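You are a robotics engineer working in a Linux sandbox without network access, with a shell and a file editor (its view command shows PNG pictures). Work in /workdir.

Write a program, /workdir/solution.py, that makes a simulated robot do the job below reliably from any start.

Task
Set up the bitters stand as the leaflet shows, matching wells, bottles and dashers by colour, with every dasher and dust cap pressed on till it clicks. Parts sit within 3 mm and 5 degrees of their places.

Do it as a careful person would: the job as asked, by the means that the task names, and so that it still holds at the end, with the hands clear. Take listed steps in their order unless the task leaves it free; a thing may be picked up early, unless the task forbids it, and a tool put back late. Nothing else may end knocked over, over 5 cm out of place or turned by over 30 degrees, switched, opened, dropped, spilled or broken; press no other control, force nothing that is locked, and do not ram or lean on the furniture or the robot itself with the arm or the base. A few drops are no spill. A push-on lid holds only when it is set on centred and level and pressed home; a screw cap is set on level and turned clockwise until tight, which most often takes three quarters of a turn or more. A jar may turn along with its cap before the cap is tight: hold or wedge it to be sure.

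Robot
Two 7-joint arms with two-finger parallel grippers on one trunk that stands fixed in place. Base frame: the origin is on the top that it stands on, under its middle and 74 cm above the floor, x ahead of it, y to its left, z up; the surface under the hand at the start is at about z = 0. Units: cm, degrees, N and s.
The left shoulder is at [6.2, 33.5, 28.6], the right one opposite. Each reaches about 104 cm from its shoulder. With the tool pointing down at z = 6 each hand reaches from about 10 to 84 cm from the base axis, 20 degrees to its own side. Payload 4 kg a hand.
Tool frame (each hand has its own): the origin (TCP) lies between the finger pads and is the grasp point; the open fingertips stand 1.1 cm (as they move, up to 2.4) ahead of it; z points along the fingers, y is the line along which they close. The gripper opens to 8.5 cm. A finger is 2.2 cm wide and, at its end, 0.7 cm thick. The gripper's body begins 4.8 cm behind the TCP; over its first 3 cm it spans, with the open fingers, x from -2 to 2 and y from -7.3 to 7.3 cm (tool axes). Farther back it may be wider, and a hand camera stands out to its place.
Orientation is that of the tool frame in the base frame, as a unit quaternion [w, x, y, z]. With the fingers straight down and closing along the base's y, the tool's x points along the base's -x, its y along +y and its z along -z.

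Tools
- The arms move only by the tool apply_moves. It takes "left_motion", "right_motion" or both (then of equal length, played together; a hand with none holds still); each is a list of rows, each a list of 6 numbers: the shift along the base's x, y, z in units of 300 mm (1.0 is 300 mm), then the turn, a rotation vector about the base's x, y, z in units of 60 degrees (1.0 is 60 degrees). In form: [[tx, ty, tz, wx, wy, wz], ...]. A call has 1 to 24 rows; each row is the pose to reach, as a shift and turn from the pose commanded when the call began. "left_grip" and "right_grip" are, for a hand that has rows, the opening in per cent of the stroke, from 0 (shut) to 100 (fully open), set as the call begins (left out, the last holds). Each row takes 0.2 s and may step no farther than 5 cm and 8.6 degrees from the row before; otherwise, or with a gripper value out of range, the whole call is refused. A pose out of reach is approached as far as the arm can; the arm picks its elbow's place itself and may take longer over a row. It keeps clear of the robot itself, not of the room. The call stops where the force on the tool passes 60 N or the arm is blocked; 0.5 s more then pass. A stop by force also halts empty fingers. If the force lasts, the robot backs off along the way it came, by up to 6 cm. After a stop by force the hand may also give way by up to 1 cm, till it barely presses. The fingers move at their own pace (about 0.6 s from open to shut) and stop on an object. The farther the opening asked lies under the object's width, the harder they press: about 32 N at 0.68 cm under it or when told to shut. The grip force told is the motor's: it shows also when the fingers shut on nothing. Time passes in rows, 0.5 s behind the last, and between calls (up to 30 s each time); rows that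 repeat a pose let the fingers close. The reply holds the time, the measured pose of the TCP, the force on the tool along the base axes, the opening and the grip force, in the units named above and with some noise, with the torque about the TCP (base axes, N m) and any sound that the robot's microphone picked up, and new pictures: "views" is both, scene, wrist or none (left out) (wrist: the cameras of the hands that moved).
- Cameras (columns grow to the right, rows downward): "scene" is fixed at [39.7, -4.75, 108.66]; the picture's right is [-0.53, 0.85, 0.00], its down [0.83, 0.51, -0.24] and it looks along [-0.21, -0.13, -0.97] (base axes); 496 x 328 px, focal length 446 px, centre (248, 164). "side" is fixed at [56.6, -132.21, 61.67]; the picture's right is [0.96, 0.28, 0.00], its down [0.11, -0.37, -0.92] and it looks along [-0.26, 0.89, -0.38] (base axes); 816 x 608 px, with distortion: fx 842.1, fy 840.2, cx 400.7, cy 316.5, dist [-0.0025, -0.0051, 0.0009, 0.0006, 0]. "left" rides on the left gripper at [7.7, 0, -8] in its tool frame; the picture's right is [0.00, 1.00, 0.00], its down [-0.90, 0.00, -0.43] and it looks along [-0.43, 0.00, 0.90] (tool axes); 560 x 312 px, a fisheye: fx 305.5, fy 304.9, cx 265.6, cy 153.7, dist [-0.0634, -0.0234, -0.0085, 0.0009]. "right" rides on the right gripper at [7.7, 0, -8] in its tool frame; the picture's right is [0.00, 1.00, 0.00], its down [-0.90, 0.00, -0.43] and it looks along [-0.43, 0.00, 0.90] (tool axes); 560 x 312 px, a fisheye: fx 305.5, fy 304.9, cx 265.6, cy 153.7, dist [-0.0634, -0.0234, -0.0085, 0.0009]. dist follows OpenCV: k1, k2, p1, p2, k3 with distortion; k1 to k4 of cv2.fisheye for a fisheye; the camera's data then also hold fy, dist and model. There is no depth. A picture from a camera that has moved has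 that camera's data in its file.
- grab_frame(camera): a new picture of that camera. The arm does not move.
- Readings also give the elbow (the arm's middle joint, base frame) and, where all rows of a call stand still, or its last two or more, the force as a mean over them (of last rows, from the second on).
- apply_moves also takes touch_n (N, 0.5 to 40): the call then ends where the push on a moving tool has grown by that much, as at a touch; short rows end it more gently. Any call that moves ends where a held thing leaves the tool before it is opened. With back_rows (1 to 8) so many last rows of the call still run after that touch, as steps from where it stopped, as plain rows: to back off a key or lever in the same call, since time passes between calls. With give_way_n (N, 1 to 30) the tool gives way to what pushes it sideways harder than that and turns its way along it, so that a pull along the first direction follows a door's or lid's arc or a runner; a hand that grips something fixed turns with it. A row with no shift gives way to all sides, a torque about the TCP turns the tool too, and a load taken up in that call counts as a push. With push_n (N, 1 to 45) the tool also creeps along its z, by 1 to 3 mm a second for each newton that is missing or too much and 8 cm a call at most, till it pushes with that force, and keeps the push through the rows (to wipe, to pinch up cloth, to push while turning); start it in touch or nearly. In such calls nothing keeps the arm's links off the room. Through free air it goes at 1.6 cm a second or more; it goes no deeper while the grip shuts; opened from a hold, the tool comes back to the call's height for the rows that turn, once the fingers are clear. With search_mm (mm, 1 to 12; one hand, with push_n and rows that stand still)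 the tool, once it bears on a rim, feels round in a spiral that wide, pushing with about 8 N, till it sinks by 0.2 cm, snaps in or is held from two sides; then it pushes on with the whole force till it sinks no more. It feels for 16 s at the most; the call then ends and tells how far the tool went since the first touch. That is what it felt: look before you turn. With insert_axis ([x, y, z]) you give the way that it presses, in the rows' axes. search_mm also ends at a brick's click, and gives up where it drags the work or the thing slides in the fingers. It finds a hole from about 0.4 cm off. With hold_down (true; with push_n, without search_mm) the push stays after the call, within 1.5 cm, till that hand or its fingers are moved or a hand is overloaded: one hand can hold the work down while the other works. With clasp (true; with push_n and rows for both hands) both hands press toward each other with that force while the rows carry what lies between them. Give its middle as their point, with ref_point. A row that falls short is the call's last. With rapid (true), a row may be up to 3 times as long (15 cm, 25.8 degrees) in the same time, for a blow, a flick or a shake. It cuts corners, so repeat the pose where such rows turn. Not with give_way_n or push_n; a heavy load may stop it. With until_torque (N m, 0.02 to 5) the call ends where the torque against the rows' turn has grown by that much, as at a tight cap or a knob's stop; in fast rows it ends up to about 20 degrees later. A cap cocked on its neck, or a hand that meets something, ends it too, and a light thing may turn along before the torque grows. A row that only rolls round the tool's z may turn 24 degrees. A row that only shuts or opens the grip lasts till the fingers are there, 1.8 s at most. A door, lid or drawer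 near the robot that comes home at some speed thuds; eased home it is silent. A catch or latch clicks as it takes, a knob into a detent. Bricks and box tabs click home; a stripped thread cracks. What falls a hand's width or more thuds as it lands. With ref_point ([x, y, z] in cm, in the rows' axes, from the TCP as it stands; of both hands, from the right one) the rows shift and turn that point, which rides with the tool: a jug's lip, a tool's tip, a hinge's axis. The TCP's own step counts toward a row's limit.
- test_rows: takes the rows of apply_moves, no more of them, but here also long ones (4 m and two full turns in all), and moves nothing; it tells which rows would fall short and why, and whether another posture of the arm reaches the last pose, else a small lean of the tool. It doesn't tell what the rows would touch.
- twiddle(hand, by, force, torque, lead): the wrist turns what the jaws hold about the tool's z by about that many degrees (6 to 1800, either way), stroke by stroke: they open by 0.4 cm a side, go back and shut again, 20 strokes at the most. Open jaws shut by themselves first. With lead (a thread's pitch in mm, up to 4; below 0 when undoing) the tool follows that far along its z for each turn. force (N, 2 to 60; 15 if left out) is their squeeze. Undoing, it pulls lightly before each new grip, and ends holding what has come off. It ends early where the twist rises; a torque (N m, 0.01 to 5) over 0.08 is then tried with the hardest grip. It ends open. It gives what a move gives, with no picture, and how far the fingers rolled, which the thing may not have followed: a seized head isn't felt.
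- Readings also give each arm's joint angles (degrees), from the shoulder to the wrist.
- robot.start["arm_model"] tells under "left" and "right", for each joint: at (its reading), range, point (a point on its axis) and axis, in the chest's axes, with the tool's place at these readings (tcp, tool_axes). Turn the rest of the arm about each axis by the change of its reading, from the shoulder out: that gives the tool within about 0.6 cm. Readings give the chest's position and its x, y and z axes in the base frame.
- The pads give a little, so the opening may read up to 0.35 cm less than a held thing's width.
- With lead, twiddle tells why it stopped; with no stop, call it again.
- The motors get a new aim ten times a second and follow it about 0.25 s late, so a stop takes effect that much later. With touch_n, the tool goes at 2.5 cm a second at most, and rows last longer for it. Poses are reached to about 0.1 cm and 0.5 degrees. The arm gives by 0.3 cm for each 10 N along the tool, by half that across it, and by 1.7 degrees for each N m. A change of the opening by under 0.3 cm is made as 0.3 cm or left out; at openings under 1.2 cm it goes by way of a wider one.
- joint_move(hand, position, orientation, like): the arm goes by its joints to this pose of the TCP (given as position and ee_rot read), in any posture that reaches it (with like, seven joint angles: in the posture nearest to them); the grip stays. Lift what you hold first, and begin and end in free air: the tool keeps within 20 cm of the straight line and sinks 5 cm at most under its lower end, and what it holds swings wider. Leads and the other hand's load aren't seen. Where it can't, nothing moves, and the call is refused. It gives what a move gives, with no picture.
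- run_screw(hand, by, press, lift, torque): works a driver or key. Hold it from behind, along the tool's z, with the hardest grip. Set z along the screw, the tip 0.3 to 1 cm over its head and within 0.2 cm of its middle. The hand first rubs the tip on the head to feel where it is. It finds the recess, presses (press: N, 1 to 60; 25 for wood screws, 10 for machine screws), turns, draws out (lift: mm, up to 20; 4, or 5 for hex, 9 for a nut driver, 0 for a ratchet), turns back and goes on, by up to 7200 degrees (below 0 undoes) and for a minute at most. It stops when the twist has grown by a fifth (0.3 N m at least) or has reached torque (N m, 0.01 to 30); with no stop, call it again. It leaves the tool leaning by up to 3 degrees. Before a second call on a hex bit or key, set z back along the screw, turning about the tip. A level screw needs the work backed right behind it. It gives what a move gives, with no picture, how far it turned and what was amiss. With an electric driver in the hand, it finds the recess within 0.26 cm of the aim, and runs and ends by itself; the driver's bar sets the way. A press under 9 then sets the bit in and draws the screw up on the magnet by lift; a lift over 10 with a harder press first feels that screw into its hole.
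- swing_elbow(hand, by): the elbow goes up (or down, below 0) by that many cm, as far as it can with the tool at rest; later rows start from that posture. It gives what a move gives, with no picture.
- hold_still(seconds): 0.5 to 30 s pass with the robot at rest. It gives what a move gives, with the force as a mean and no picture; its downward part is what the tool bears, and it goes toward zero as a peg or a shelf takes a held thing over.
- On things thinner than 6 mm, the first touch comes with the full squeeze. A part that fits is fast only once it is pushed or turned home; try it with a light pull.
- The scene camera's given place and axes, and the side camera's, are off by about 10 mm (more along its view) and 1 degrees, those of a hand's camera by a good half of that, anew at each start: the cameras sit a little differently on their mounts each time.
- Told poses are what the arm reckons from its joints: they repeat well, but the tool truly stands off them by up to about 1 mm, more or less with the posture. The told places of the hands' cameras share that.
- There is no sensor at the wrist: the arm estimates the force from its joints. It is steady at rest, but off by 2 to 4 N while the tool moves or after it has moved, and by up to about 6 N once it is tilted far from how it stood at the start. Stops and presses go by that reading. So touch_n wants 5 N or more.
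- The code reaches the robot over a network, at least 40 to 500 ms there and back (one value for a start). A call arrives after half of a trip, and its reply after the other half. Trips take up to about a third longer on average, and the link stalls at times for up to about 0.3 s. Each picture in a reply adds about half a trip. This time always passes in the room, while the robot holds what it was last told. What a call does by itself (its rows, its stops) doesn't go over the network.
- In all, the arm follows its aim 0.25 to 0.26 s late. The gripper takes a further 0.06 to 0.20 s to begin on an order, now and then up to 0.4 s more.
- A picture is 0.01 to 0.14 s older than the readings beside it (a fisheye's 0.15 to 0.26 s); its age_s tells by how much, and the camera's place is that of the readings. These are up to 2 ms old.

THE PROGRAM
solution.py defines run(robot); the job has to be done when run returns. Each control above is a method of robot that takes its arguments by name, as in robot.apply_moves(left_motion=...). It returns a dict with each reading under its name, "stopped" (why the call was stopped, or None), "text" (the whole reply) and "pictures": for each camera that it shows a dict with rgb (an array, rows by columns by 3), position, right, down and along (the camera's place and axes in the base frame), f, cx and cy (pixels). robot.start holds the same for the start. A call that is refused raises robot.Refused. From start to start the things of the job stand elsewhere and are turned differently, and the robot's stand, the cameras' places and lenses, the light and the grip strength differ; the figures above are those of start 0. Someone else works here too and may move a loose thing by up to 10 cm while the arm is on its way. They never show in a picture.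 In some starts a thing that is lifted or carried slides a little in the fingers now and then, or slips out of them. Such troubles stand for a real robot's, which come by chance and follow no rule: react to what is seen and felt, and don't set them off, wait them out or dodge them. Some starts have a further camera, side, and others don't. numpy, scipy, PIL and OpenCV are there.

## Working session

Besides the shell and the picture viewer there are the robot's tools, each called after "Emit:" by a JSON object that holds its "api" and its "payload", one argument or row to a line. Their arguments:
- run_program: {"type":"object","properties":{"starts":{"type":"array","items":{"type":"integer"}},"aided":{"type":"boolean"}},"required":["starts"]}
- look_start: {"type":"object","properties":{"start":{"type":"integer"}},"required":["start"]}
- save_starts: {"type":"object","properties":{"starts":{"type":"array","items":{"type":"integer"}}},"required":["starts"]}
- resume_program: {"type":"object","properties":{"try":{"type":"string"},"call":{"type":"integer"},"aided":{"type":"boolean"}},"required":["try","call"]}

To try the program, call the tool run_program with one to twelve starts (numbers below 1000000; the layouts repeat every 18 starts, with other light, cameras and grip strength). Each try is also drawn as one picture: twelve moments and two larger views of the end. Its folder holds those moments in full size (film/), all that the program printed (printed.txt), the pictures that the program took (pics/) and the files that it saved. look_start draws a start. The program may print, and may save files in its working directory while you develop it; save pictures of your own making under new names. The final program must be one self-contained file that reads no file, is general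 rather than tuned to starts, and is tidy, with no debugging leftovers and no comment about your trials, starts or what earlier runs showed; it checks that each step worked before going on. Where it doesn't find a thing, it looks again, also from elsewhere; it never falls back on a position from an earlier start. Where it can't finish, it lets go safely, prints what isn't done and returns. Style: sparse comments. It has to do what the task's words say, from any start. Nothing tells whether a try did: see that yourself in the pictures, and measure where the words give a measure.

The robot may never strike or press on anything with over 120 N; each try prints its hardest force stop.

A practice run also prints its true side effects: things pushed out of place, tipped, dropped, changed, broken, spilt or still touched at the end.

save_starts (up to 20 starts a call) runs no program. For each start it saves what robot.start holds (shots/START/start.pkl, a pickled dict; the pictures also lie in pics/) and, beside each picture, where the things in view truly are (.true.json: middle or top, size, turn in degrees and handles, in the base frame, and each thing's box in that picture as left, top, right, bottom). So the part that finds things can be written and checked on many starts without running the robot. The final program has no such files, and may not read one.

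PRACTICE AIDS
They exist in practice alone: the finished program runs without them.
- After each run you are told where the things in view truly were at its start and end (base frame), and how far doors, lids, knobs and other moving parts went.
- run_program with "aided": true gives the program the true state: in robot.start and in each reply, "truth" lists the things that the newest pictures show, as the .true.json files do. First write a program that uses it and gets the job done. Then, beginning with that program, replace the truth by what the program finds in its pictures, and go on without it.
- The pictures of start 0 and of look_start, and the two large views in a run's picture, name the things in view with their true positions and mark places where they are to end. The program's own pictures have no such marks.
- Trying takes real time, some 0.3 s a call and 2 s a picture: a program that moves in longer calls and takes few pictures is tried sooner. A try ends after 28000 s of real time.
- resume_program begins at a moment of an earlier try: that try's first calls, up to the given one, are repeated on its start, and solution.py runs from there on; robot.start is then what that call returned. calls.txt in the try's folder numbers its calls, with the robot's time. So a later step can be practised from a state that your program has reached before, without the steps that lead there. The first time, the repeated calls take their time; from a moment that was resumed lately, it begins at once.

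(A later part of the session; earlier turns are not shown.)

View /workdir/runs/056_start252/film.png

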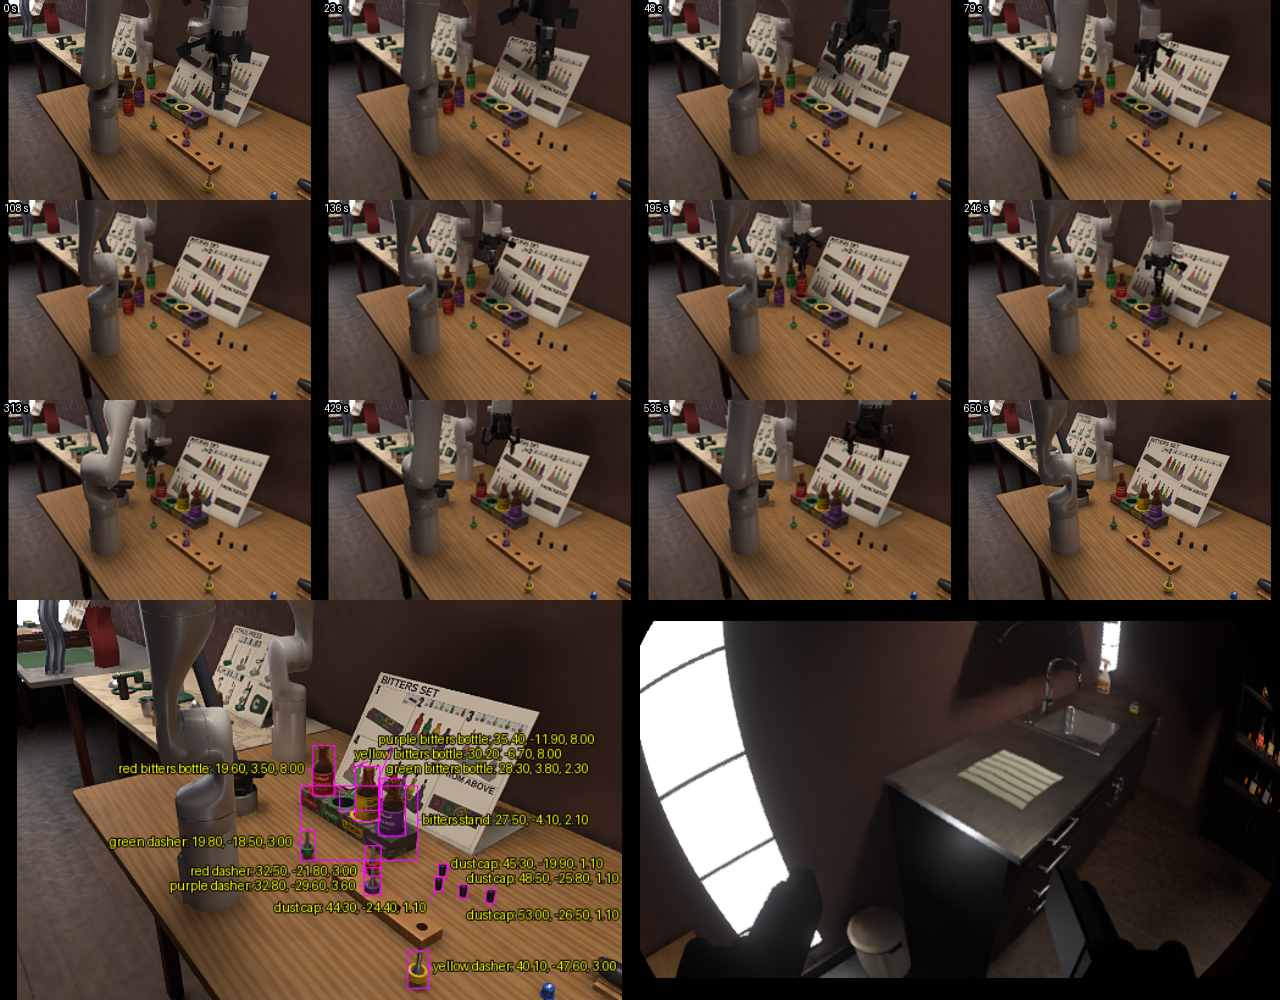

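```bash
cd /workdir; ls runs/056_start252 runs/056_start252/pics | head -80; cat src/10_base.py src/20_arm.py
```

```text
runs/056_start252:
calls.txt
film
film.png
pics
printed.txt
solution.py

runs/056_start252/pics:
000_left.json
000_left.png
000_right.json
000_right.png
000_scene.json
000_scene.png
000_side.json
000_side.png
001_left.json
001_left.png
002_right.json
002_right.png
006_left.json
006_left.png
011_left.json
011_left.png
018_left.json
018_left.png
027_left.json
027_left.png
029_right.json
029_right.png
034_right.json
034_right.png
039_right.json
039_right.png
043_right.json
043_right.png
058_right.json
058_right.png
061_right.json
061_right.png
065_right.json
065_right.png
069_right.json
069_right.png
073_right.json
073_right.png
077_right.json
077_right.png
082_right.json
082_right.png
088_right.json
088_right.png
093_right.json
093_right.png
105_left.json
105_left.png
113_left.json
113_left.png
118_left.json
118_left.png
124_left.json
124_left.png
130_left.json
130_left.png
138_left.json
138_left.png
144_left.json
144_left.png
147_left.json
147_left.png
156_left.json
156_left.png
159_left.json
159_left.png
167_left.json
167_left.png
172_left.json
172_left.png
176_left.json
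"""Sets up the bitters stand: bottles into their wells, then the dashers, then the dust caps.

Lengths are in cm, angles in degrees. A pose of the tool is (x, y, z, yaw, tilt).
"""
import contextlib
import itertools
from dataclasses import dataclass, field, replace
from functools import cache, cached_property, partial

import cv2
import numpy as np
from scipy import ndimage, optimize, spatial
from scipy.spatial.transform import Rotation

UP = np.array([0.0, 0.0, 1.0])
STROKE = 8.5
SHUT = 0.35  # an opening under this holds nothing
FINGERTIP = 2.4  # how far the shut fingertips stand ahead of the TCP
MOST_SETBACKS = 6  # in a row
MOST_SHIFTS = 8
MOST_TILT = 62
SURE = 0.66  # the merit of a match that leaves no doubt
COLOURS = ("red", "green", "yellow", "purple")
WELLS = np.array([-11.1, -3.7, 3.7, 11.1])
STAND = np.array([29.6, 7.4, 4.2])
BLOCK = np.array([21.8, 4.8, 2.0])
HOLES = np.array([-8.7, -2.9, 2.9, 8.7])
LEAFLET = np.array([42.0, 19.3, 26.5])


DEBUG = {}  # dev
LOG = lambda *a: None  # dev
class Trouble(Exception):
    """A step did not work."""


class NoWay(Trouble):
    """An arm has no free way to a pose."""


class Rethink(Exception):
    """A part is in another posture than the plan was made for."""


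@dataclass(frozen=True)
class Kind:
    name: str
    skin: tuple  # (height, radius, height, radius, material) of its pieces; no material: its own colour
    balls: tuple  # (height, radius) of balls that enclose it
    radius: float  # of its widest piece
    middle: float  # height of the middle of that piece
    hold: float  # height at which the pads take it
    depth: float  # how far that place lies ahead of the TCP
    width: float  # what the opening reads there
    slide: float  # how far it can slide down between the pads before it falls
    seat: float  # height of its foot when it is home
    entry: float  # how far it sinks from the rim to the seat
    play: float  # how far off centre it still goes in
    least: float  # the least merit with which it is found on the table
    match: float  # what its colours and outlines score at the least when it is home
    rests: tuple = (0.0,)  # heights at which its foot may stand at first

    @property
    def height(self):
        return self.skin[-1][2]


BOTTLE = Kind("bottle",
              skin=((0.8, 2.35, 7.9, 2.35, None), (8.5, 2.35, 10.7, 1.1, "glass"), (10.7, 1.1, 13.5, 1.1, "glass")),
              balls=((2, 2.6), (4, 2.6), (6, 2.6), (7.6, 2.6), (9.6, 1.9), (11.2, 1.4), (12.6, 1.5)),
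              radius=2.35, middle=4.4, hold=12.3, depth=1.05, width=2.37, slide=2.45,
              seat=1.2, entry=3.0, play=0.15, least=0.4, match=0.5)
DASHER = Kind("dasher",
              skin=((1.4, 0.75, 1.4, 1.35, None), (1.4, 1.35, 2.5, 1.35, None), (2.5, 1.35, 2.5, 0.95, None),
                    (2.5, 0.95, 3.5, 0.34, "steel"), (3.5, 0.34, 5.9, 0.34, "steel")),
              balls=((0.7, 0.95), (1.95, 1.45), (3.5, 0.6), (4.5, 0.55), (5.5, 0.55)),
              radius=1.35, middle=1.95, hold=1.95, depth=1.7, width=2.62, slide=1.25,
              seat=13.3, entry=1.4, play=0.1, least=0.53, match=0.85, rests=(0.0, 0.6))
CAP = Kind("dust cap",
           skin=((0.0, 0.0, 0.0, 0.64, None), (0.0, 0.64, 2.1, 0.64, None), (2.1, 0.64, 2.1, 0.0, None)),
           balls=((0.55, 0.8), (1.55, 0.8)),
           radius=0.64, middle=1.05, hold=1.2, depth=1.7, width=1.28, slide=1.55,
           seat=17.8, entry=1.4, play=0.07, least=SURE, match=0.95)
KINDS = (BOTTLE, DASHER, CAP)


@dataclass(eq=False)
class Part:
    kind: Kind
    colour: str
    foot: np.ndarray
    axis: np.ndarray = field(default_factory=UP.copy)

    def __str__(self):
        return f"{self.colour} {self.kind.name}"

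    @property
    def upright(self):
        return self.axis[2] > 0.9

    @property
    def in_block(self):
        return self.kind is DASHER and self.upright and 0.3 < self.foot[2] < 1.0

    @property
    def ground(self):
        """The height of what it rests on."""
        bottom = (self.balls() @ [0, 0, 1, -1]).min()
        return BLOCK[2] if self.in_block else max(top for top in (0, BLOCK[2], STAND[2]) if top < max(bottom + 0.9, 1))

    @property
    def lying(self):
        return abs(self.axis[2]) < 0.9

    @property
    def endwise(self):
        """For a part given in the tool frame: whether the pads are on its two ends."""
        return abs(self.axis[1]) > 0.7

    @property
    def width(self):
        """For a part given in the tool frame: how far it keeps the pads apart."""
        if self.kind is BOTTLE and length(self.centre) < 5:
            return 2 * BOTTLE.radius
        return self.kind.height if self.endwise else self.kind.width

    @property
    def centre(self):
        return self.at(self.kind.middle)

    def at(self, height):
        return self.foot + np.multiply.outer(height, self.axis)

    def reversed(self, height):
        """The part turned end for end about the point at a height."""
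        return replace(self, foot=self.at(2 * height), axis=-self.axis)

    def turned(self, angle):
        """The part turned about the upright through its centre."""
        axis = rotation(angle * UP) @ self.axis
        return replace(self, foot=self.centre - self.kind.middle * axis, axis=axis)

    def balls(self):
        heights, radii = np.transpose(self.kind.balls)
        return np.c_[self.at(heights), radii]


def length(v):
    return np.linalg.norm(v, axis=-1)


def unit(v):
    return v / np.maximum(length(v), 1e-9)[..., None]


def dot(a, b):
    return np.sum(a * b, -1)


def heading(deg):
    a = np.radians(deg)
    return np.stack([np.cos(a), np.sin(a), 0 * a], -1)


def bearing(v):
    return np.degrees(np.arctan2(v[..., 1], v[..., 0]))


def angle_about(axis, a, b):
    return np.degrees(np.arctan2(dot(np.cross(a, b), axis), dot(a, b)))


def grid(*ranges):
    return np.stack(np.meshgrid(*ranges, indexing="ij"), -1).reshape(-1, len(ranges)).astype(float)


def gap_to(balls, points):
    """How far points lie from the nearest ball, seen from above."""
    distances, nearest = spatial.KDTree(balls[:, :2]).query(points[..., :2], 4)
    return (distances - balls[nearest, 3]).min(-1)


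def gap_between(a, b):
    return (length(a[:, None, :3] - b[:, :3]) - a[:, 3:] - b[:, 3]).min()


def placed(place, points):
    """Points given in the frame of a place (x, y, yaw), in the base frame; many places give many sets."""
    place, points = np.asarray(place, float)[..., None, :], np.asarray(points, float)
    along = heading(place[..., 2])
    return (place * [1, 1, 0] + points[:, :1] * along + points[:, 1:2] * np.cross(UP, along)
            + points[:, 2:] * UP)


def attitude(poses):
    """Tool axes as columns. The camera looks along the yaw; a positive tilt raises its side."""
    h, tilt = heading(poses[..., 3]), np.radians(poses[..., 4:])
    c, s = np.cos(tilt), np.sin(tilt)
    return np.stack([s * UP - c * h, np.cross(UP, h), -s * h - c * UP], -1)


def shifted(pose, by):
    return pose + np.r_[by, 0, 0]


def drawn_back(pose, by):
    return shifted(pose, -by * attitude(pose)[:, 2])


def apart(a, b):
    """How far two poses are from each other, with ten degrees for a cm."""
    return length((a - b) * [1, 1, 1, 0.1, 0.1])


def rotvec(matrix):
    return Rotation.from_matrix(matrix).as_rotvec(degrees=True)


def rotation(vec):
    return Rotation.from_rotvec(vec, degrees=True).as_matrix()


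def between(poses, step, turn=7.8):
    """Poses along a chain of straight legs, without the first, eased in and out."""
    poses = np.array(poses, float)
    legs = np.diff(poses, axis=0)
    rows = np.r_[0, np.cumsum(np.maximum(length(legs[:, :3]) / step, length(legs[:, 3:]) / turn) + 1e-6)]
    count = int(np.ceil(rows[-1])) + (2 if rows[-1] > 2 else 0)
    ramp = np.minimum(np.arange(1, count + 1), np.arange(count, 0, -1))
    marks = np.cumsum(np.minimum(ramp, 3))
    return np.stack([np.interp(marks / marks[-1] * rows[-1], rows, p) for p in poses.T], -1)
class Arm:
    """One arm, kept in its elbow-up posture."""

    def __init__(self, robot, name):
        self.robot, self.name = robot, name
        self.reply = start = robot.start
        model = start["arm_model"][name]
        points = np.array(model["point"]) @ np.array(start["chest axes"]) + start["chest position"]
        self.shoulder = points[1]
        self.upper = length(points[3] - points[1])
        self.fore = length(points[5] - points[3])
        self.hand = length(np.subtract(model["tcp"], model["point"][5]))
        self.sense = -np.sign(np.dot(model["axis"][6], model["tool_axes"][2]))
        self.mount = np.zeros(6)  # how the camera sits off its told place
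        self.gain = np.ones(3)  # what takes out the camera's colour cast
        self.load = None  # the part in the fingers, in the tool frame
        self.stride = 40  # how far the wrist may turn in one call, for that swings the elbow aside
        self.clicks = 0
        self.bumps = []  # poses at which it met something
        self.sync()

    def read(self, what):
        return np.array(self.reply[f"{self.name}_{what}"])

    @property
    def tcp(self):
        return self.read("position")

    @property
    def axes(self):
        return Rotation.from_quat(np.roll(self.read("ee_rot"), -1)).as_matrix()

    @property
    def opening(self):
        return float(self.read("opening"))

    def carried(self):
        return replace(self.load, foot=self.tcp + self.axes @ self.load.foot, axis=self.axes @ self.load.axis)

    def sync(self):
        """Take the measured pose for the commanded one."""
        self.aim, self.aim_axes = self.tcp, self.axes
        yaw = bearing(self.axes[:, 1]) - 90
        self.pose = np.r_[self.tcp, yaw, np.degrees(np.arctan2(self.axes[2, 0], -self.axes[2, 2]))]
        wound = self.azimuth(self.pose) + 180 + self.sense * self.read("joint angles")[6]
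        self.pose[3] += 360 * np.round((wound - yaw) / 360)

    def wrist(self, poses):
        return poses[..., :3] - self.hand * attitude(poses)[..., 2]

    def azimuth(self, poses):
        return bearing(self.wrist(poses) - self.shoulder)

    def unwound(self, poses):
        """The same poses with the yaw that the last joint can turn to."""
        poses = np.array(poses, float)
        azimuth = self.azimuth(poses)
        poses[..., 3] = azimuth + (poses[..., 3] - azimuth) % 360
        return poses

    def elbow(self, poses):
        span = self.wrist(poses) - self.shoulder
        d = length(span)[..., None]
        along = (self.upper ** 2 - self.fore ** 2 + d ** 2) / (2 * d)
        out = np.sqrt(np.maximum(self.upper ** 2 - along ** 2, 0))
        return self.shoulder + along * span / d + out * unit(UP - span * span[..., 2:] / d ** 2)

    def joints(self, poses):
        wrist, elbow, axes = self.wrist(poses), self.elbow(poses), attitude(poses)
        span, upper, fore = wrist - self.shoulder, elbow - self.shoulder, unit(wrist - elbow)
        across, hinge = unit(np.cross(UP, span)), unit(np.cross(fore, axes[..., 2]))
        return np.array([self.sense * bearing(span), angle_about(across, UP, upper), 0 * span[..., 0],
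                         angle_about(across, upper, fore), -self.sense * angle_about(fore, across, hinge),
                         angle_about(hinge, fore, axes[..., 2]),
                         -self.sense * angle_about(axes[..., 2], -hinge, axes[..., 1])])

    def slack(self, poses):
        """How far inside its range the arm is at each pose, in degrees or the like."""
        turn, lean, _, fold, swivel, bend, twist = self.joints(poses)
        reach = length(self.wrist(poses) - self.shoulder)
        return np.min([150 - abs(turn), 3 * (lean - 5), 2 * (141 - fold), 4 * (self.upper + self.fore - 2 - reach),
                       75 - abs(swivel), bend - 18, 113 - bend, 160 - abs(twist)], 0)

    def lifted(self, pose, height=0.0):
        """The pose raised to a height, and drawn in or out as far as the reach needs it."""
        pose = np.r_[pose[:2], max(height, pose[2]), pose[3:]]
        outward = heading(self.azimuth(pose))
        tries = np.array([shifted(pose, d * outward) for d in sorted(range(-24, 13, 2), key=abs)])
        return tries[np.argmax(self.slack(tries) > 0)]

    def untangle(self):
        """Come back from a posture with the upper arm turned round."""
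        if self.read("joint angles")[1] > 0:
            return
        LOG("untangle", self.name, self.read("joint angles"), self.joints(self.pose))  # dev
        try:
            self.reply = self.robot.joint_move(hand=self.name, position=self.tcp.tolist(),
                                               orientation=self.read("ee_rot").tolist(),
                                               like=self.joints(self.pose).tolist())
        except self.robot.Refused as refusal:
            print(f"The {self.name} arm keeps its posture: {refusal}")
        LOG("   ->", self.read("joint angles"))  # dev
        self.sync()

    def lift_elbow(self):
        if length(self.read("elbow") - self.elbow(self.pose)) > 4.5:
            with contextlib.suppress(self.robot.Refused):
                self.reply = self.robot.swing_elbow(hand=self.name, by=20)

    def rows(self, poses):
        turns = rotvec(attitude(poses) @ self.aim_axes.T)
        for last, turn in zip(turns, turns[1:]):
            if length(turn - last) > 180:
                turn -= 360 * unit(turn)
        return {f"{self.name}_motion": np.c_[(poses[:, :3] - self.aim) / 30, turns / 60].tolist()}

    def can_follow(self, path):
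        marks = np.linspace(0, len(path) - 1, min(len(path), 24)).round().astype(int)
        try:
            return "fall short" not in self.robot.test_rows(**self.rows(path[marks]))["text"]
        except self.robot.Refused:
            return True

    def send(self, poses, grip=None, pressing=False, **options):
        """Run one call; tells whether it came to its end without a touch."""
        if grip is not None:
            options[f"{self.name}_grip"] = float(np.clip(grip / STROKE * 100, 0, 100))
        try:
            self.reply = self.robot.apply_moves(**self.rows(poses), **options)
        except self.robot.Refused as refusal:
            raise Trouble(f"a move of the {self.name} arm was refused: {refusal}") from refusal
        stopped, lines = self.reply["stopped"], self.reply["text"].splitlines()
        self.clicks += any(line.startswith("heard") and "snap" in line for line in lines)
        if self.load and self.opening < SHUT or "left the tool" in str(stopped):
            raise Trouble(f"the {self.load or 'load'} slipped out of the fingers")
        leant = next((line for line in lines if self.name in line and "leant on" in line), None)
        if stopped and "as much as was asked" in stopped and not leant:
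            self.pose = poses[np.argmin(abs(poses[:, 2] - self.tcp[2]))].copy()
            self.pose[2] = self.tcp[2]
            self.aim, self.aim_axes = self.pose[:3] - 0.025 * self.push() * UP, attitude(self.pose)
            return False
        miss, twist = self.tcp - poses[-1, :3], rotvec(self.axes @ attitude(poses[-1]).T)
        if leant or stopped or not pressing and (length(miss) > 0.8 or length(twist) > 2.5):
            self.back_off(np.vstack([self.pose, poses]))
            raise NoWay(f"the {self.name} arm did not get there: {leant or stopped or 'it fell short'}")
        self.pose = poses[-1].copy()
        self.aim, self.aim_axes = self.pose[:3].copy(), attitude(self.pose)
        if not pressing:
            self.aim += 0.3 * miss
            self.aim_axes = rotation(0.3 * twist) @ self.aim_axes
        return True

    def back_off(self, way):
        """Go back along a way on which the arm met something."""
        self.sync()
        self.bumps.append(self.pose.copy())
        passed = max(np.argmin(apart(way, self.pose)), 1)
        path = between([self.pose, *way[:passed][::-1]], 3.0)
        with contextlib.suppress(self.robot.Refused):
            for rows in np.array_split(path, len(path) // 24 + 1):
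                self.reply = self.robot.apply_moves(**self.rows(rows))
                self.sync()

    def push(self):
        return float(self.read("contact_force")[2])

    def follow(self, path, grip=None, **options):
        path = np.vstack([path, path[-1]])
        turn = abs(np.diff(np.c_[path[:, 3] - self.azimuth(path), path[:, 4]], axis=0)).sum()
        for rows in np.array_split(path, int(np.ceil(max(len(path) / 24, turn / self.stride)))):
            if not self.send(rows, grip, **options):
                return False
            if turn > 10:
                self.lift_elbow()
            grip = None
        return True

    def move(self, pose, step=3.0, **options):
        return self.follow(between([self.pose, pose], step), **options)

    def grip(self, opening, **options):
        self.send(np.array([self.pose] * 3), grip=opening, **options)

    def lower(self, pose, force, step):
        """Go to a pose with care; tells whether the tool met something on the way."""
        count = int(length(pose[:3] - self.pose[:3]) / step) + 1
        return not self.follow(np.linspace(self.pose, pose, count + 1)[1:], touch_n=force, pressing=True)
```

```bash
cd /workdir && cat src/40_room.py src/45_routes.py src/50_plans.py
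```

```text
def fingertip(opening):
    return np.interp(opening, [3, 6, STROKE], [FINGERTIP, 1.95, 1.1])


def hand_boxes(opening):
    """Boxes (low and high corner, tool frame) round the half of the hand that lies at y > 0."""
    half, tip = opening / 2, fingertip(opening)
    return np.array([
        [[-1.1, half, tip - 1.5], [1.1, half + 0.9, tip]],
        [[-1.1, half, tip - 3.7], [1.1, half + 1.5, tip - 1.5]],
        [[-2.0, half, tip - 6.0], [2.0, half + 3.2, tip - 3.7]],
        [[-2.0, 0.0, -10.0], [2.0, 6.4 + 0.1 * opening, -3.8]],
        [[-5.6, 0.0, -13.0], [10.0, 2.5, -7.5]],
        [[-3.6, 0.0, -20.0], [3.6, 3.8, -7.5]],
        [[-4.5, 0.0, -17.5], [8.6, 4.7, -14.0]],
        [[-4.5, 0.0, -35.0], [4.5, 4.5, -20.0]]])


def chain(a, b, radius):
    points = np.linspace(a, b, int(length(np.subtract(b, a)) / radius) + 2)
    return np.c_[points, np.full(len(points), radius)]


def slab(place, size, radius=0.9):
    """Balls along the top and the sides of a box."""
    inner = size - [1.3, 1.3, 0.65]
    spread = [np.linspace(-s / 2, s / 2, int(s / 1.2) + 2) for s in inner[:2]]
    points = grid(*spread, np.arange(inner[2], 0.5, -1.4))
    points = points[(points[:, 2] == inner[2]) | (abs(points[:, :2]) == inner[:2] / 2).any(1)]
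    return np.c_[placed(place, points), np.full(len(points), radius)]


def leaflet_face(across, up):
    """Points of the leaflet's page in its own frame; up runs from 0 at its foot to 1."""
    across, up = grid(across, up).T
    return np.c_[across, up * 13.5 - LEAFLET[1] / 2, up * LEAFLET[2]]


def body(arm, pose):
    """Balls round the parts of an arm that stand out from its column."""
    wrist, elbow = arm.wrist(pose), arm.elbow(pose)
    ends = pose[:3] + np.array([[0, 5.3, -5], [0, -5.3, -5], [6, 0, -12]]) @ attitude(pose).T
    return np.vstack([chain(arm.shoulder, elbow, 7.5), chain(elbow, wrist, 7.0), chain(wrist, pose[:3], 7.0),
                      np.c_[ends, [6, 6, 7.5]]])


MAST = np.vstack([chain([0, 0, 2], [0, 0, 4.5], 5.2), chain([3.5, 0, 12], [-30, 0, 86], 2.6),
                  slab([-1.8, 0, 0], np.array([18.6, 5.6, 3.0])) + [0, 0, 8.2, 0]])


class Room:
    """What is known of the table, and how near the arms come to it."""

    def __init__(self, arms):
        self.arms = arms
        self.stand = self.block = self.leaflet = None
        self.wall = None  # its normal, pointing into it, and its distance
        self.clutter = self.tall = np.zeros((0, 4))
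        self.bare = np.zeros((0, 3))
        self.parts = []  # all but the one in the fingers
        self.home = {}  # the fitted ones, by kind and the colour of their well
        self.pressed = set()  # the seats in which a part was pressed home
        self.berths = {}

    def well(self, colour):
        return placed(self.stand, [[WELLS[COLOURS.index(colour)], 0, 0]])[0]

    def seat(self, kind, colour):
        return self.well(colour) + kind.seat * UP

    def stack(self, colour):
        return [part for (_, well), part in self.home.items() if well == colour]

    def wanting(self, kind):
        return [colour for colour in COLOURS if (kind, colour) not in self.home]

    def unpressed(self):
        return [seat for seat in self.home if seat[0] is not BOTTLE and seat not in self.pressed]

    def loose(self, kind=None):
        return [p for p in self.parts if p not in self.home.values() and kind in (None, p.kind)]

    def over_stand(self, part):
        return gap_to(slab(self.stand, STAND), part.balls()).min() < 1

    def fixtures(self, clutter=True, block=True, stand=True):
        balls = [MAST, self.clutter, self.tall] if clutter else [MAST]
        if self.stand is not None and stand:
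            balls.append(slab(self.stand, STAND))
        if self.block is not None and block:
            balls.append(slab(self.block, BLOCK))
        if self.leaflet is not None:
            page = placed(self.leaflet, leaflet_face(np.linspace(-20.5, 20.5, 22), np.linspace(0.02, 0.98, 16)))
            balls.append(np.c_[page, np.full(len(page), 1.3)])
        balls += [chain(arm.shoulder * [1, 1, 0], arm.shoulder, 5.5) for arm in self.arms]
        return np.vstack(balls)

    def veil(self, pictures, skip=(), stand=True):
        """Tell pictures what blocks their view; gives those things' balls."""
        parts = [part.balls() for part in self.parts if part not in skip]
        balls = np.vstack([self.fixtures(clutter=False, stand=stand), *parts])
        for picture in pictures:
            picture.cover(np.vstack([balls, picture.load]))
        return balls

    def obstacles(self, arm=None, skip=(), parked=True):
        """Balls round all but the skipped parts; for an arm, round the other one too, in its berth or as it is."""
        balls = [self.fixtures(block=not any(p.in_block for p in skip))]
        balls += [p.balls() for p in self.parts if p not in skip]
        balls += [body(other, self.berths[other] if parked else other.pose)
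                  for other in self.arms if arm and other is not arm]
        return np.vstack(balls)

    def gaps(self, arm, poses, balls, opening, load=None):
        """For each pose, the least distance (up to 4) of the hand, its load and the arm from things."""
        axes, boxes = attitude(poses), hand_boxes(opening)
        tall = balls[(balls[:, 2] > 15) & (length(balls[:, :2] - arm.shoulder[:2]) > 0.1)]
        balls = balls[spatial.KDTree(poses[:, :3]).query(balls[:, :3])[0] < np.where(balls[:, 2] > 8, 46, 30)]
        local = (balls[:, :3] - poses[:, None, :3]) @ axes
        local[..., 1] = abs(local[..., 1])
        span = balls[:, 3] + 4
        near = ((local > boxes[:, 0].min(0) - span[:, None]) & (local < boxes[:, 1].max(0) + span[:, None])).all(-1)
        p, b = np.nonzero(near)
        out = np.maximum(np.maximum(boxes[:, 0] - local[p, b, None], local[p, b, None] - boxes[:, 1]), 0)
        gaps = np.min([np.full(len(poses), 4.0)] + [apart(poses, bump) - 3 for bump in arm.bumps], 0)
        np.minimum.at(gaps, p, length(out).min(-1) - balls[b, 3])

        for ball in () if load is None else load.balls():
            to = poses[:, None, :3] + (axes @ ball[:3])[:, None] - balls[:, :3]
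            to[..., 2] -= np.clip(to[..., 2], 0, load.kind.slide)
            gaps = np.minimum(gaps, (length(to) - balls[:, 3]).min(1, initial=9) - ball[3])

        corners = np.vstack([grid(b[:, 0], [-b[1, 1], b[1, 1]], b[:, 2]) for b in boxes[1:]])
        corners = poses[:, None, :3] + corners @ axes.transpose(0, 2, 1)
        gaps = np.minimum(gaps, corners[..., 2].min(1))

        elbow, wrist = arm.elbow(poses), arm.wrist(poses)
        for a, b in ((arm.shoulder + 0 * elbow, elbow), (elbow, wrist)):
            link, to = (b - a)[:, None], tall[:, :3] - a[:, None]
            part = np.clip(dot(to, link) / dot(link, link), 0, 1)[..., None]
            gaps = np.minimum(gaps, (length(to - part * link) - tall[:, 3]).min(1) - 6.5)
        if self.wall is not None:
            normal, distance = self.wall
            roomier = max(distance, arm.shoulder @ normal + 9)  # the arm's own column is clear of the wall
            gaps = np.min([gaps, distance - (corners @ normal).max(1), distance - wrist @ normal - 5,
                           roomier - elbow @ normal - 11], 0)
        return gaps

    def settle_arms(self):
        """Give each arm a berth, high up and as far to its own side as the wall allows, and its stride."""
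        for arm in self.arms:
            azimuth = np.arange(90, -60, -10) * np.sign(arm.shoulder[1])
            poses = np.c_[np.zeros((len(azimuth), 3)), azimuth + 180, np.full(len(azimuth), 80)]
            poses[:, :3] = arm.shoulder + 36 * heading(azimuth) + 54 * UP + arm.hand * attitude(poses)[..., 2]
            wide = poses[:, :3] @ self.wall[0] < self.wall[1] - 15
            gaps = self.gaps(arm, poses, self.obstacles(), STROKE)
            self.berths[arm] = poses[np.argmax(np.minimum(gaps, 0.5) + wide)]
            arm.stride = 150 if self.wall[1] - arm.shoulder @ self.wall[0] > 50 else 40
class Router:
    """Finds a way for an arm to a goal that keeps clear of everything."""

    def __init__(self, room, arm, goal, opening):
        self.arm, self.ends = arm, np.array([arm.pose, goal])
        self.gaps = partial(room.gaps, arm, balls=room.obstacles(arm, parked=False), opening=opening, load=arm.load)
        self.end_gaps = self.gaps(self.ends)
        self.least_slack = min(arm.slack(self.ends).min(), 0) - 4
        self.random = np.random.default_rng(0)

    def free(self, path, wanted):
        """Which poses keep a wanted gap; near the ends, a little less than these have will do."""
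        away = apart(path[:, None], self.ends)
        needs = np.minimum((self.end_gaps - 0.15 + 0.25 * away).min(1), wanted)
        return (self.arm.slack(path) > self.least_slack) & (self.gaps(path) >= needs)

    def passable(self, chain, wanted=0.8):
        return self.free(between(chain, 1.5), wanted).all()

    def exit(self, end, height):
        """A pose at a height with a free way to one of the ends, straight over it or back along the tool."""
        pose = self.ends[end]
        back = drawn_back(pose, max(height - pose[2], 0) / max(np.cos(np.radians(pose[4])), 0.5))
        tops = [self.arm.lifted(top, height) for top in (pose, back)]
        return next((top for top in tops if self.passable([pose, top], min(self.end_gaps[end], 0.4) - 0.25)), None)

    def arc(self, a, b):
        """From one pose to another with the wrist swinging round the shoulder."""
        arm, t = self.arm, np.linspace(0, 1, 13)
        poses = a + t[:, None] * (b - a)
        ends = arm.wrist(np.array([a, b])) - arm.shoulder
        azimuth, radius, height = (np.interp(t, [0, 1], v) for v in (bearing(ends), length(ends[:, :2]), ends[:, 2]))
        wrist = arm.shoulder + radius[:, None] * heading(azimuth) + height[:, None] * UP
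        poses[:, :3] = wrist + arm.hand * attitude(poses)[..., 2]
        return poses

    def grow(self, tree, aim):
        """Lengthen a tree's nearest branch toward a pose; gives that branch."""
        branch = min(tree, key=lambda branch: length((branch[-1] - aim) * [1, 1, 1, 0.3, 0.3]))
        path = between([branch[-1], aim], 1.5)
        count = np.argmin(np.r_[self.free(path, 0.8), False])
        if count == len(path) or count > 3:
            branch = branch + [aim if count == len(path) else path[count - 3]]
            tree.append(branch)
        return branch

    def wander(self, a, b):
        """A chain of poses from one to another, where two random trees that grow from them meet."""
        trees, spine = ([[a]], [[b]]), self.arc(a, b)
        for turn in [1, -1] * 40:
            aim = self.random.choice(spine) + self.random.normal([0, 0, 4, 0, 0], [12, 12, 8, 50, 20])
            aim[2] = max(aim[2], min(a[2], b[2]))
            one, other = trees[::turn]
            first = self.grow(one, aim)
            second = self.grow(other, first[-1])
            if second[-1] is first[-1]:
                rest, chain = (first + second[-2::-1])[::turn][1:], [a]
                while rest:
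                    skip = next((i for i in range(len(rest) - 1, 0, -1) if self.passable([chain[-1], rest[i]])), 0)
                    chain, rest = chain + [rest[skip]], rest[skip + 1:]
                return chain
        return None

    def crossings(self, floor):
        """Chains of poses between two exits, the lowest and plainest first."""
        start, goal = self.ends[:, 2]
        low = max(floor, goal if self.arm.load else min(start, goal))
        heights = sorted({low, max(low, start), max(low, goal), *np.arange(np.ceil(low) + 1.5, 46, 2.5)})
        exit_at = cache(self.exit)
        for wanted, height in itertools.product((2.0, 0.8), heights):
            a, b = exit_at(0, height), exit_at(1, height)
            if a is not None and b is not None:
                yield from (chain for chain in ([a, b], self.arc(a, b)) if self.passable(chain, wanted))
        for height in (low + 6, low, low + 12, low):
            a, b = (next((top for h in (height, low, low - 5, low - 10) if (top := exit_at(end, h)) is not None),
                         self.ends[end]) for end in (0, 1))
            if chain := self.wander(a, b):
                yield chain

    def legs(self, floor):
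        """The way up, across and down."""
        for chain in itertools.islice(self.crossings(floor), 12):
            legs = [self.ends[0], chain[0]], chain, [chain[-1], self.ends[1]]
            if self.arm.can_follow(np.vstack([between(leg, 3.0) for leg in legs])):
                return legs
        raise NoWay(f"there is no free way for the {self.arm.name} arm")
def grasp_poses(part, hold, aside, poses):
    """Poses with the given yaws and tilts at which the pads take a part, the fingertips just clear of the ground."""
    poses, kind = np.array(poses, float), part.kind
    axes = attitude(poses)
    endwise = abs(axes[..., 1] @ part.axis) > 0.7
    depth = kind.depth + endwise * (fingertip(kind.height) - FINGERTIP)
    poses[..., :3] = part.at(np.where(endwise, kind.height / 2, hold)) - depth[..., None] * axes[..., 2]
    poses[..., :3] += aside * heading(poses[..., 3])
    tilt = np.radians(poses[..., 4])
    lowest = poses[..., 2] - FINGERTIP * np.cos(tilt) - 1.1 * abs(np.sin(tilt))
    raised = np.maximum(part.ground + 0.2 - lowest, 0)
    poses[..., 2] += raised
    return poses, raised


def in_hand(part, tcp, axes):
    return replace(part, foot=(part.foot - tcp) @ axes, axis=part.axis @ axes)


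def centred(load, hold):
    """A part in the tool frame, after the pads have squared it up between them."""
    axis = unit(load.axis * [1, 0, 1])
    return replace(load, foot=load.at(hold) * [1, 0, 1] - hold * axis, axis=axis)


def upright_tilt(load):
    return 90 if load.endwise else np.degrees(np.arctan2(load.axis[0], -load.axis[2]))


def set_poses(load, spot, yaws, lying=False):
    """Poses at which a load stands with its foot on a spot, or lies there."""
    tilt = upright_tilt(load)
    poses = grid([0], [0], [0], np.atleast_1d(yaws), [tilt - 90 * np.sign(tilt) * lying])
    poses[:, :3] = (spot + load.kind.radius * UP - attitude(poses) @ load.centre if lying
                    else spot - attitude(poses) @ load.foot)
    return poses


@dataclass
class Grasp:
    arm: Arm
    part: Part
    hold: float
    aside: float  # how far the pads stand off that place
    rough: bool  # only good for getting the part out of a tight place
    pose: np.ndarray
    merit: float = 0.0
    opening: float = STROKE

    def __post_init__(self):
        self.load = in_hand(self.part, self.pose[:3], attitude(self.pose))
        level = np.r_[self.pose[:4], (max if self.part.lying else min)(self.pose[4], 0)]  # keeps its side in view
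        high = self.arm.lifted(drawn_back(level, max(19.5 - self.pose[2], 8)))
        self.start = drawn_back(self.pose, 8) if self.rough else high

    def aim(self):
        """The pose for the part as it is known now."""
        turn = angle_about(UP, attitude(self.pose) @ self.load.axis, self.part.axis) if self.part.lying else 0
        return grasp_poses(self.part, self.hold, self.aside, self.pose + [0, 0, 0, turn, 0])[0]


class Planner:
    """Chooses how to take parts and where to put them."""

    def __init__(self, room):
        self.room = room
        self.tried = []  # grasps that were used before

    def merit(self, arm, path, balls, opening):
        """How good it is to work at the first pose of a path; below 0: it can't be done."""
        slack = arm.slack(path).min()
        gap = self.room.gaps(arm, path, balls, opening).min() if slack > 0 else -1
        if gap < -0.1:
            return -1.0
        turn = abs(path[0, 3] - arm.pose[3])
        return np.interp(gap, [-0.1, 0.5, 1.5], [2, 4.2, 5]) + min(slack / 12, 1) - turn / 1000

    def grasps(self, arm, part, most_tilt=60, rough=False):
        """The ways in which an arm can take a part, the best first."""
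        holds = [(part.kind.hold, aside, abs(aside)) for aside in ((0, 0.6, -0.6, 1.0, -1.0) if rough else (0,))]
        yaws = np.arange(0, 360, 90 if part.lying and not rough else 15)
        if part.kind is BOTTLE and part.lying:
            holds = [(BOTTLE.middle + off, 0, abs(off)) for off in ((1.5, -1.5, 2.8, -2.6) if rough else (0,))]
            holds, yaws = holds + [(BOTTLE.hold, 0, 4.0)], np.array([0, 180])  # held by its neck, it may swing
        turns = grid([0], [0], [0], yaws + part.lying * bearing(part.axis), np.arange(-most_tilt, most_tilt + 1, 15))
        balls, grasps, axes = self.room.obstacles(arm, [part]), [], attitude(turns)
        for hold, aside, cost in holds:
            poses, raised = grasp_poses(part, hold, aside, turns)
            across, _, ahead = ((part.at(hold) - poses[:, None, :3]) @ axes)[:, 0].T
            on_pads = (raised < (0.85 if part.kind is CAP else 0.7)) & (abs(across) < 1.1) & (ahead < FINGERTIP + 0.25)
            palm_clear = (hold == part.kind.hold) | (abs(axes[..., 2] @ part.axis) < 0.72)
            poses = arm.unwound(poses[on_pads & palm_clear])
            for pose in poses[arm.slack(poses) > 0]:
                grasps += self.openings(Grasp(arm, part, hold, aside, rough, pose), balls, cost)
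        return sorted(grasps, key=lambda grasp: -grasp.merit)

    def openings(self, grasp, balls, cost):
        """A grasp with the fingers narrower each time, till they have room enough."""
        arm, pose, load = grasp.arm, grasp.pose, grasp.load
        path = np.vstack([[drawn_back(pose, by) for by in (0, 1.5, 3)],
                          np.linspace(drawn_back(pose, 6), grasp.start, 4),
                          [shifted(pose, by * UP) for by in (3, 6)]])
        skew = abs(np.sin(2 * np.arcsin(load.axis[1] * 0.999))) * grasp.rough
        cost += max(pose[4] / 10, -pose[4] / 20) if grasp.part.upright else abs(pose[4]) / 90 + 2 * load.endwise + skew
        cost += sum(1.5 for old in self.tried if old.arm is arm and (abs(old.pose - pose) < [2, 2, 2, 35, 5]).all())
        for spare in (2.2, 1.3, 0.7):
            opening = min(load.width + spare + 1.2 * skew, STROKE)
            merit = self.merit(arm, path, balls, opening)
            if merit > 0:
                yield replace(grasp, merit=merit + spare / 2 - cost, opening=opening)
            if merit > 5:
                return

    def placing(self, arm, load, spot, skip=(), rise=9.0, lying=False):
        """The poses, best first, at which an arm can put a load on a spot, and their merits."""
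        poses = arm.unwound(set_poses(load, spot, np.arange(0, 360, 15), lying))
        paths = poses[:, None] + np.outer(np.linspace(0, rise, 4), [0, 0, 1, 0, 0])
        balls = self.room.obstacles(arm, skip)
        merits = np.array([self.merit(arm, path, balls, load.width + 1.6) for path in paths])
        order = np.argsort(-merits)[:(merits > 0).sum()]
        return poses[order], merits[order]

    def fittings(self, part, seat, under, busy):
        """Grasps with which a part can be brought to its seat, the best first."""
        found = []
        for arm in self.room.arms if part.upright else ():
            ends = {}
            for grasp in self.grasps(arm, part, 30):
                if grasp.pose[4] not in ends:
                    ends[grasp.pose[4]] = self.placing(arm, grasp.load, seat, [part, *under])[1].max(initial=-1)
                if ends[grasp.pose[4]] > 0:
                    found.append(replace(grasp, merit=grasp.merit + ends[grasp.pose[4]] / 2 + 1.0 * (arm is busy)))
        return sorted(found, key=lambda grasp: -grasp.merit)

    def free_spots(self, near, skip=()):
        """Spots of the table with much room round them, the best first."""
        spots = self.room.bare
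        clear = gap_to(self.room.obstacles(skip=skip), spots)
        way = length(spots[:, :2] - near[:2]) + length(spots[:, :2] - self.room.stand[:2])
        merits = np.minimum(clear, 10) - 0.1 * way
        chosen = []
        for i in np.argsort(-merits):
            if clear[i] > 4 and all(length(spots[i] - other) > 7 for other in chosen):
                chosen.append(spots[i])
                yield spots[i]

    def shift(self, part, wanted, rough=False):
        """Grasps, spots and yaws (for laying it) that bring a part to where it is as wanted, or can be stood up."""
        grasps = sorted((grasp for arm in self.room.arms for grasp in self.grasps(arm, part, rough=rough)),
                        key=lambda grasp: -grasp.merit)
        grasps = [grasp for grasp in grasps if grasp.hold == grasps[0].hold]
        kinds = {(g.arm, g.pose[4], g.load.endwise, round(upright_tilt(g.load))): g for g in reversed(grasps)}
        kinds = sorted(kinds.values(), key=lambda grasp: -grasp.merit)
        spots = list(itertools.islice(self.free_spots(part.centre, [part]), 36))
        for spot in spots if part.upright or not rough else ():
            ways = [g for g in kinds if abs(upright_tilt(g.load)) < MOST_TILT
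                    and len(self.placing(g.arm, g.load, spot, [part])[0]) > 2]
            if ways and self.suppose(part, replace(part, foot=spot, axis=UP), wanted):
                yield from ((grasp, spot, None) for grasp in ways)
        kinds = [g for g in kinds if not part.upright and abs(abs(upright_tilt(g.load)) - 90) < MOST_TILT]
        for spot, grasp in itertools.product(spots, kinds):
            for pose in self.placing(grasp.arm, grasp.load, spot, [part], lying=True)[0][::2]:
                axes = attitude(pose)
                laid = replace(part, foot=pose[:3] + axes @ grasp.load.foot, axis=axes @ grasp.load.axis)
                if self.suppose(part, laid, self.can_stand_up):
                    yield grasp, spot, pose[3]
        if not rough:
            yield from self.shift(part, wanted, rough=True)

    def can_stand_up(self, part):
        return any(abs(upright_tilt(grasp.load)) < 50 and grasp.merit > 5
                   for arm in self.room.arms for grasp in self.grasps(arm, part))

    def suppose(self, part, moved, test):
        """What a test says of a part if it were moved."""
        parts = self.room.parts
        self.room.parts = [moved if p is part else p for p in parts]
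        try:
            return test(moved)
        finally:
            self.room.parts = parts
```

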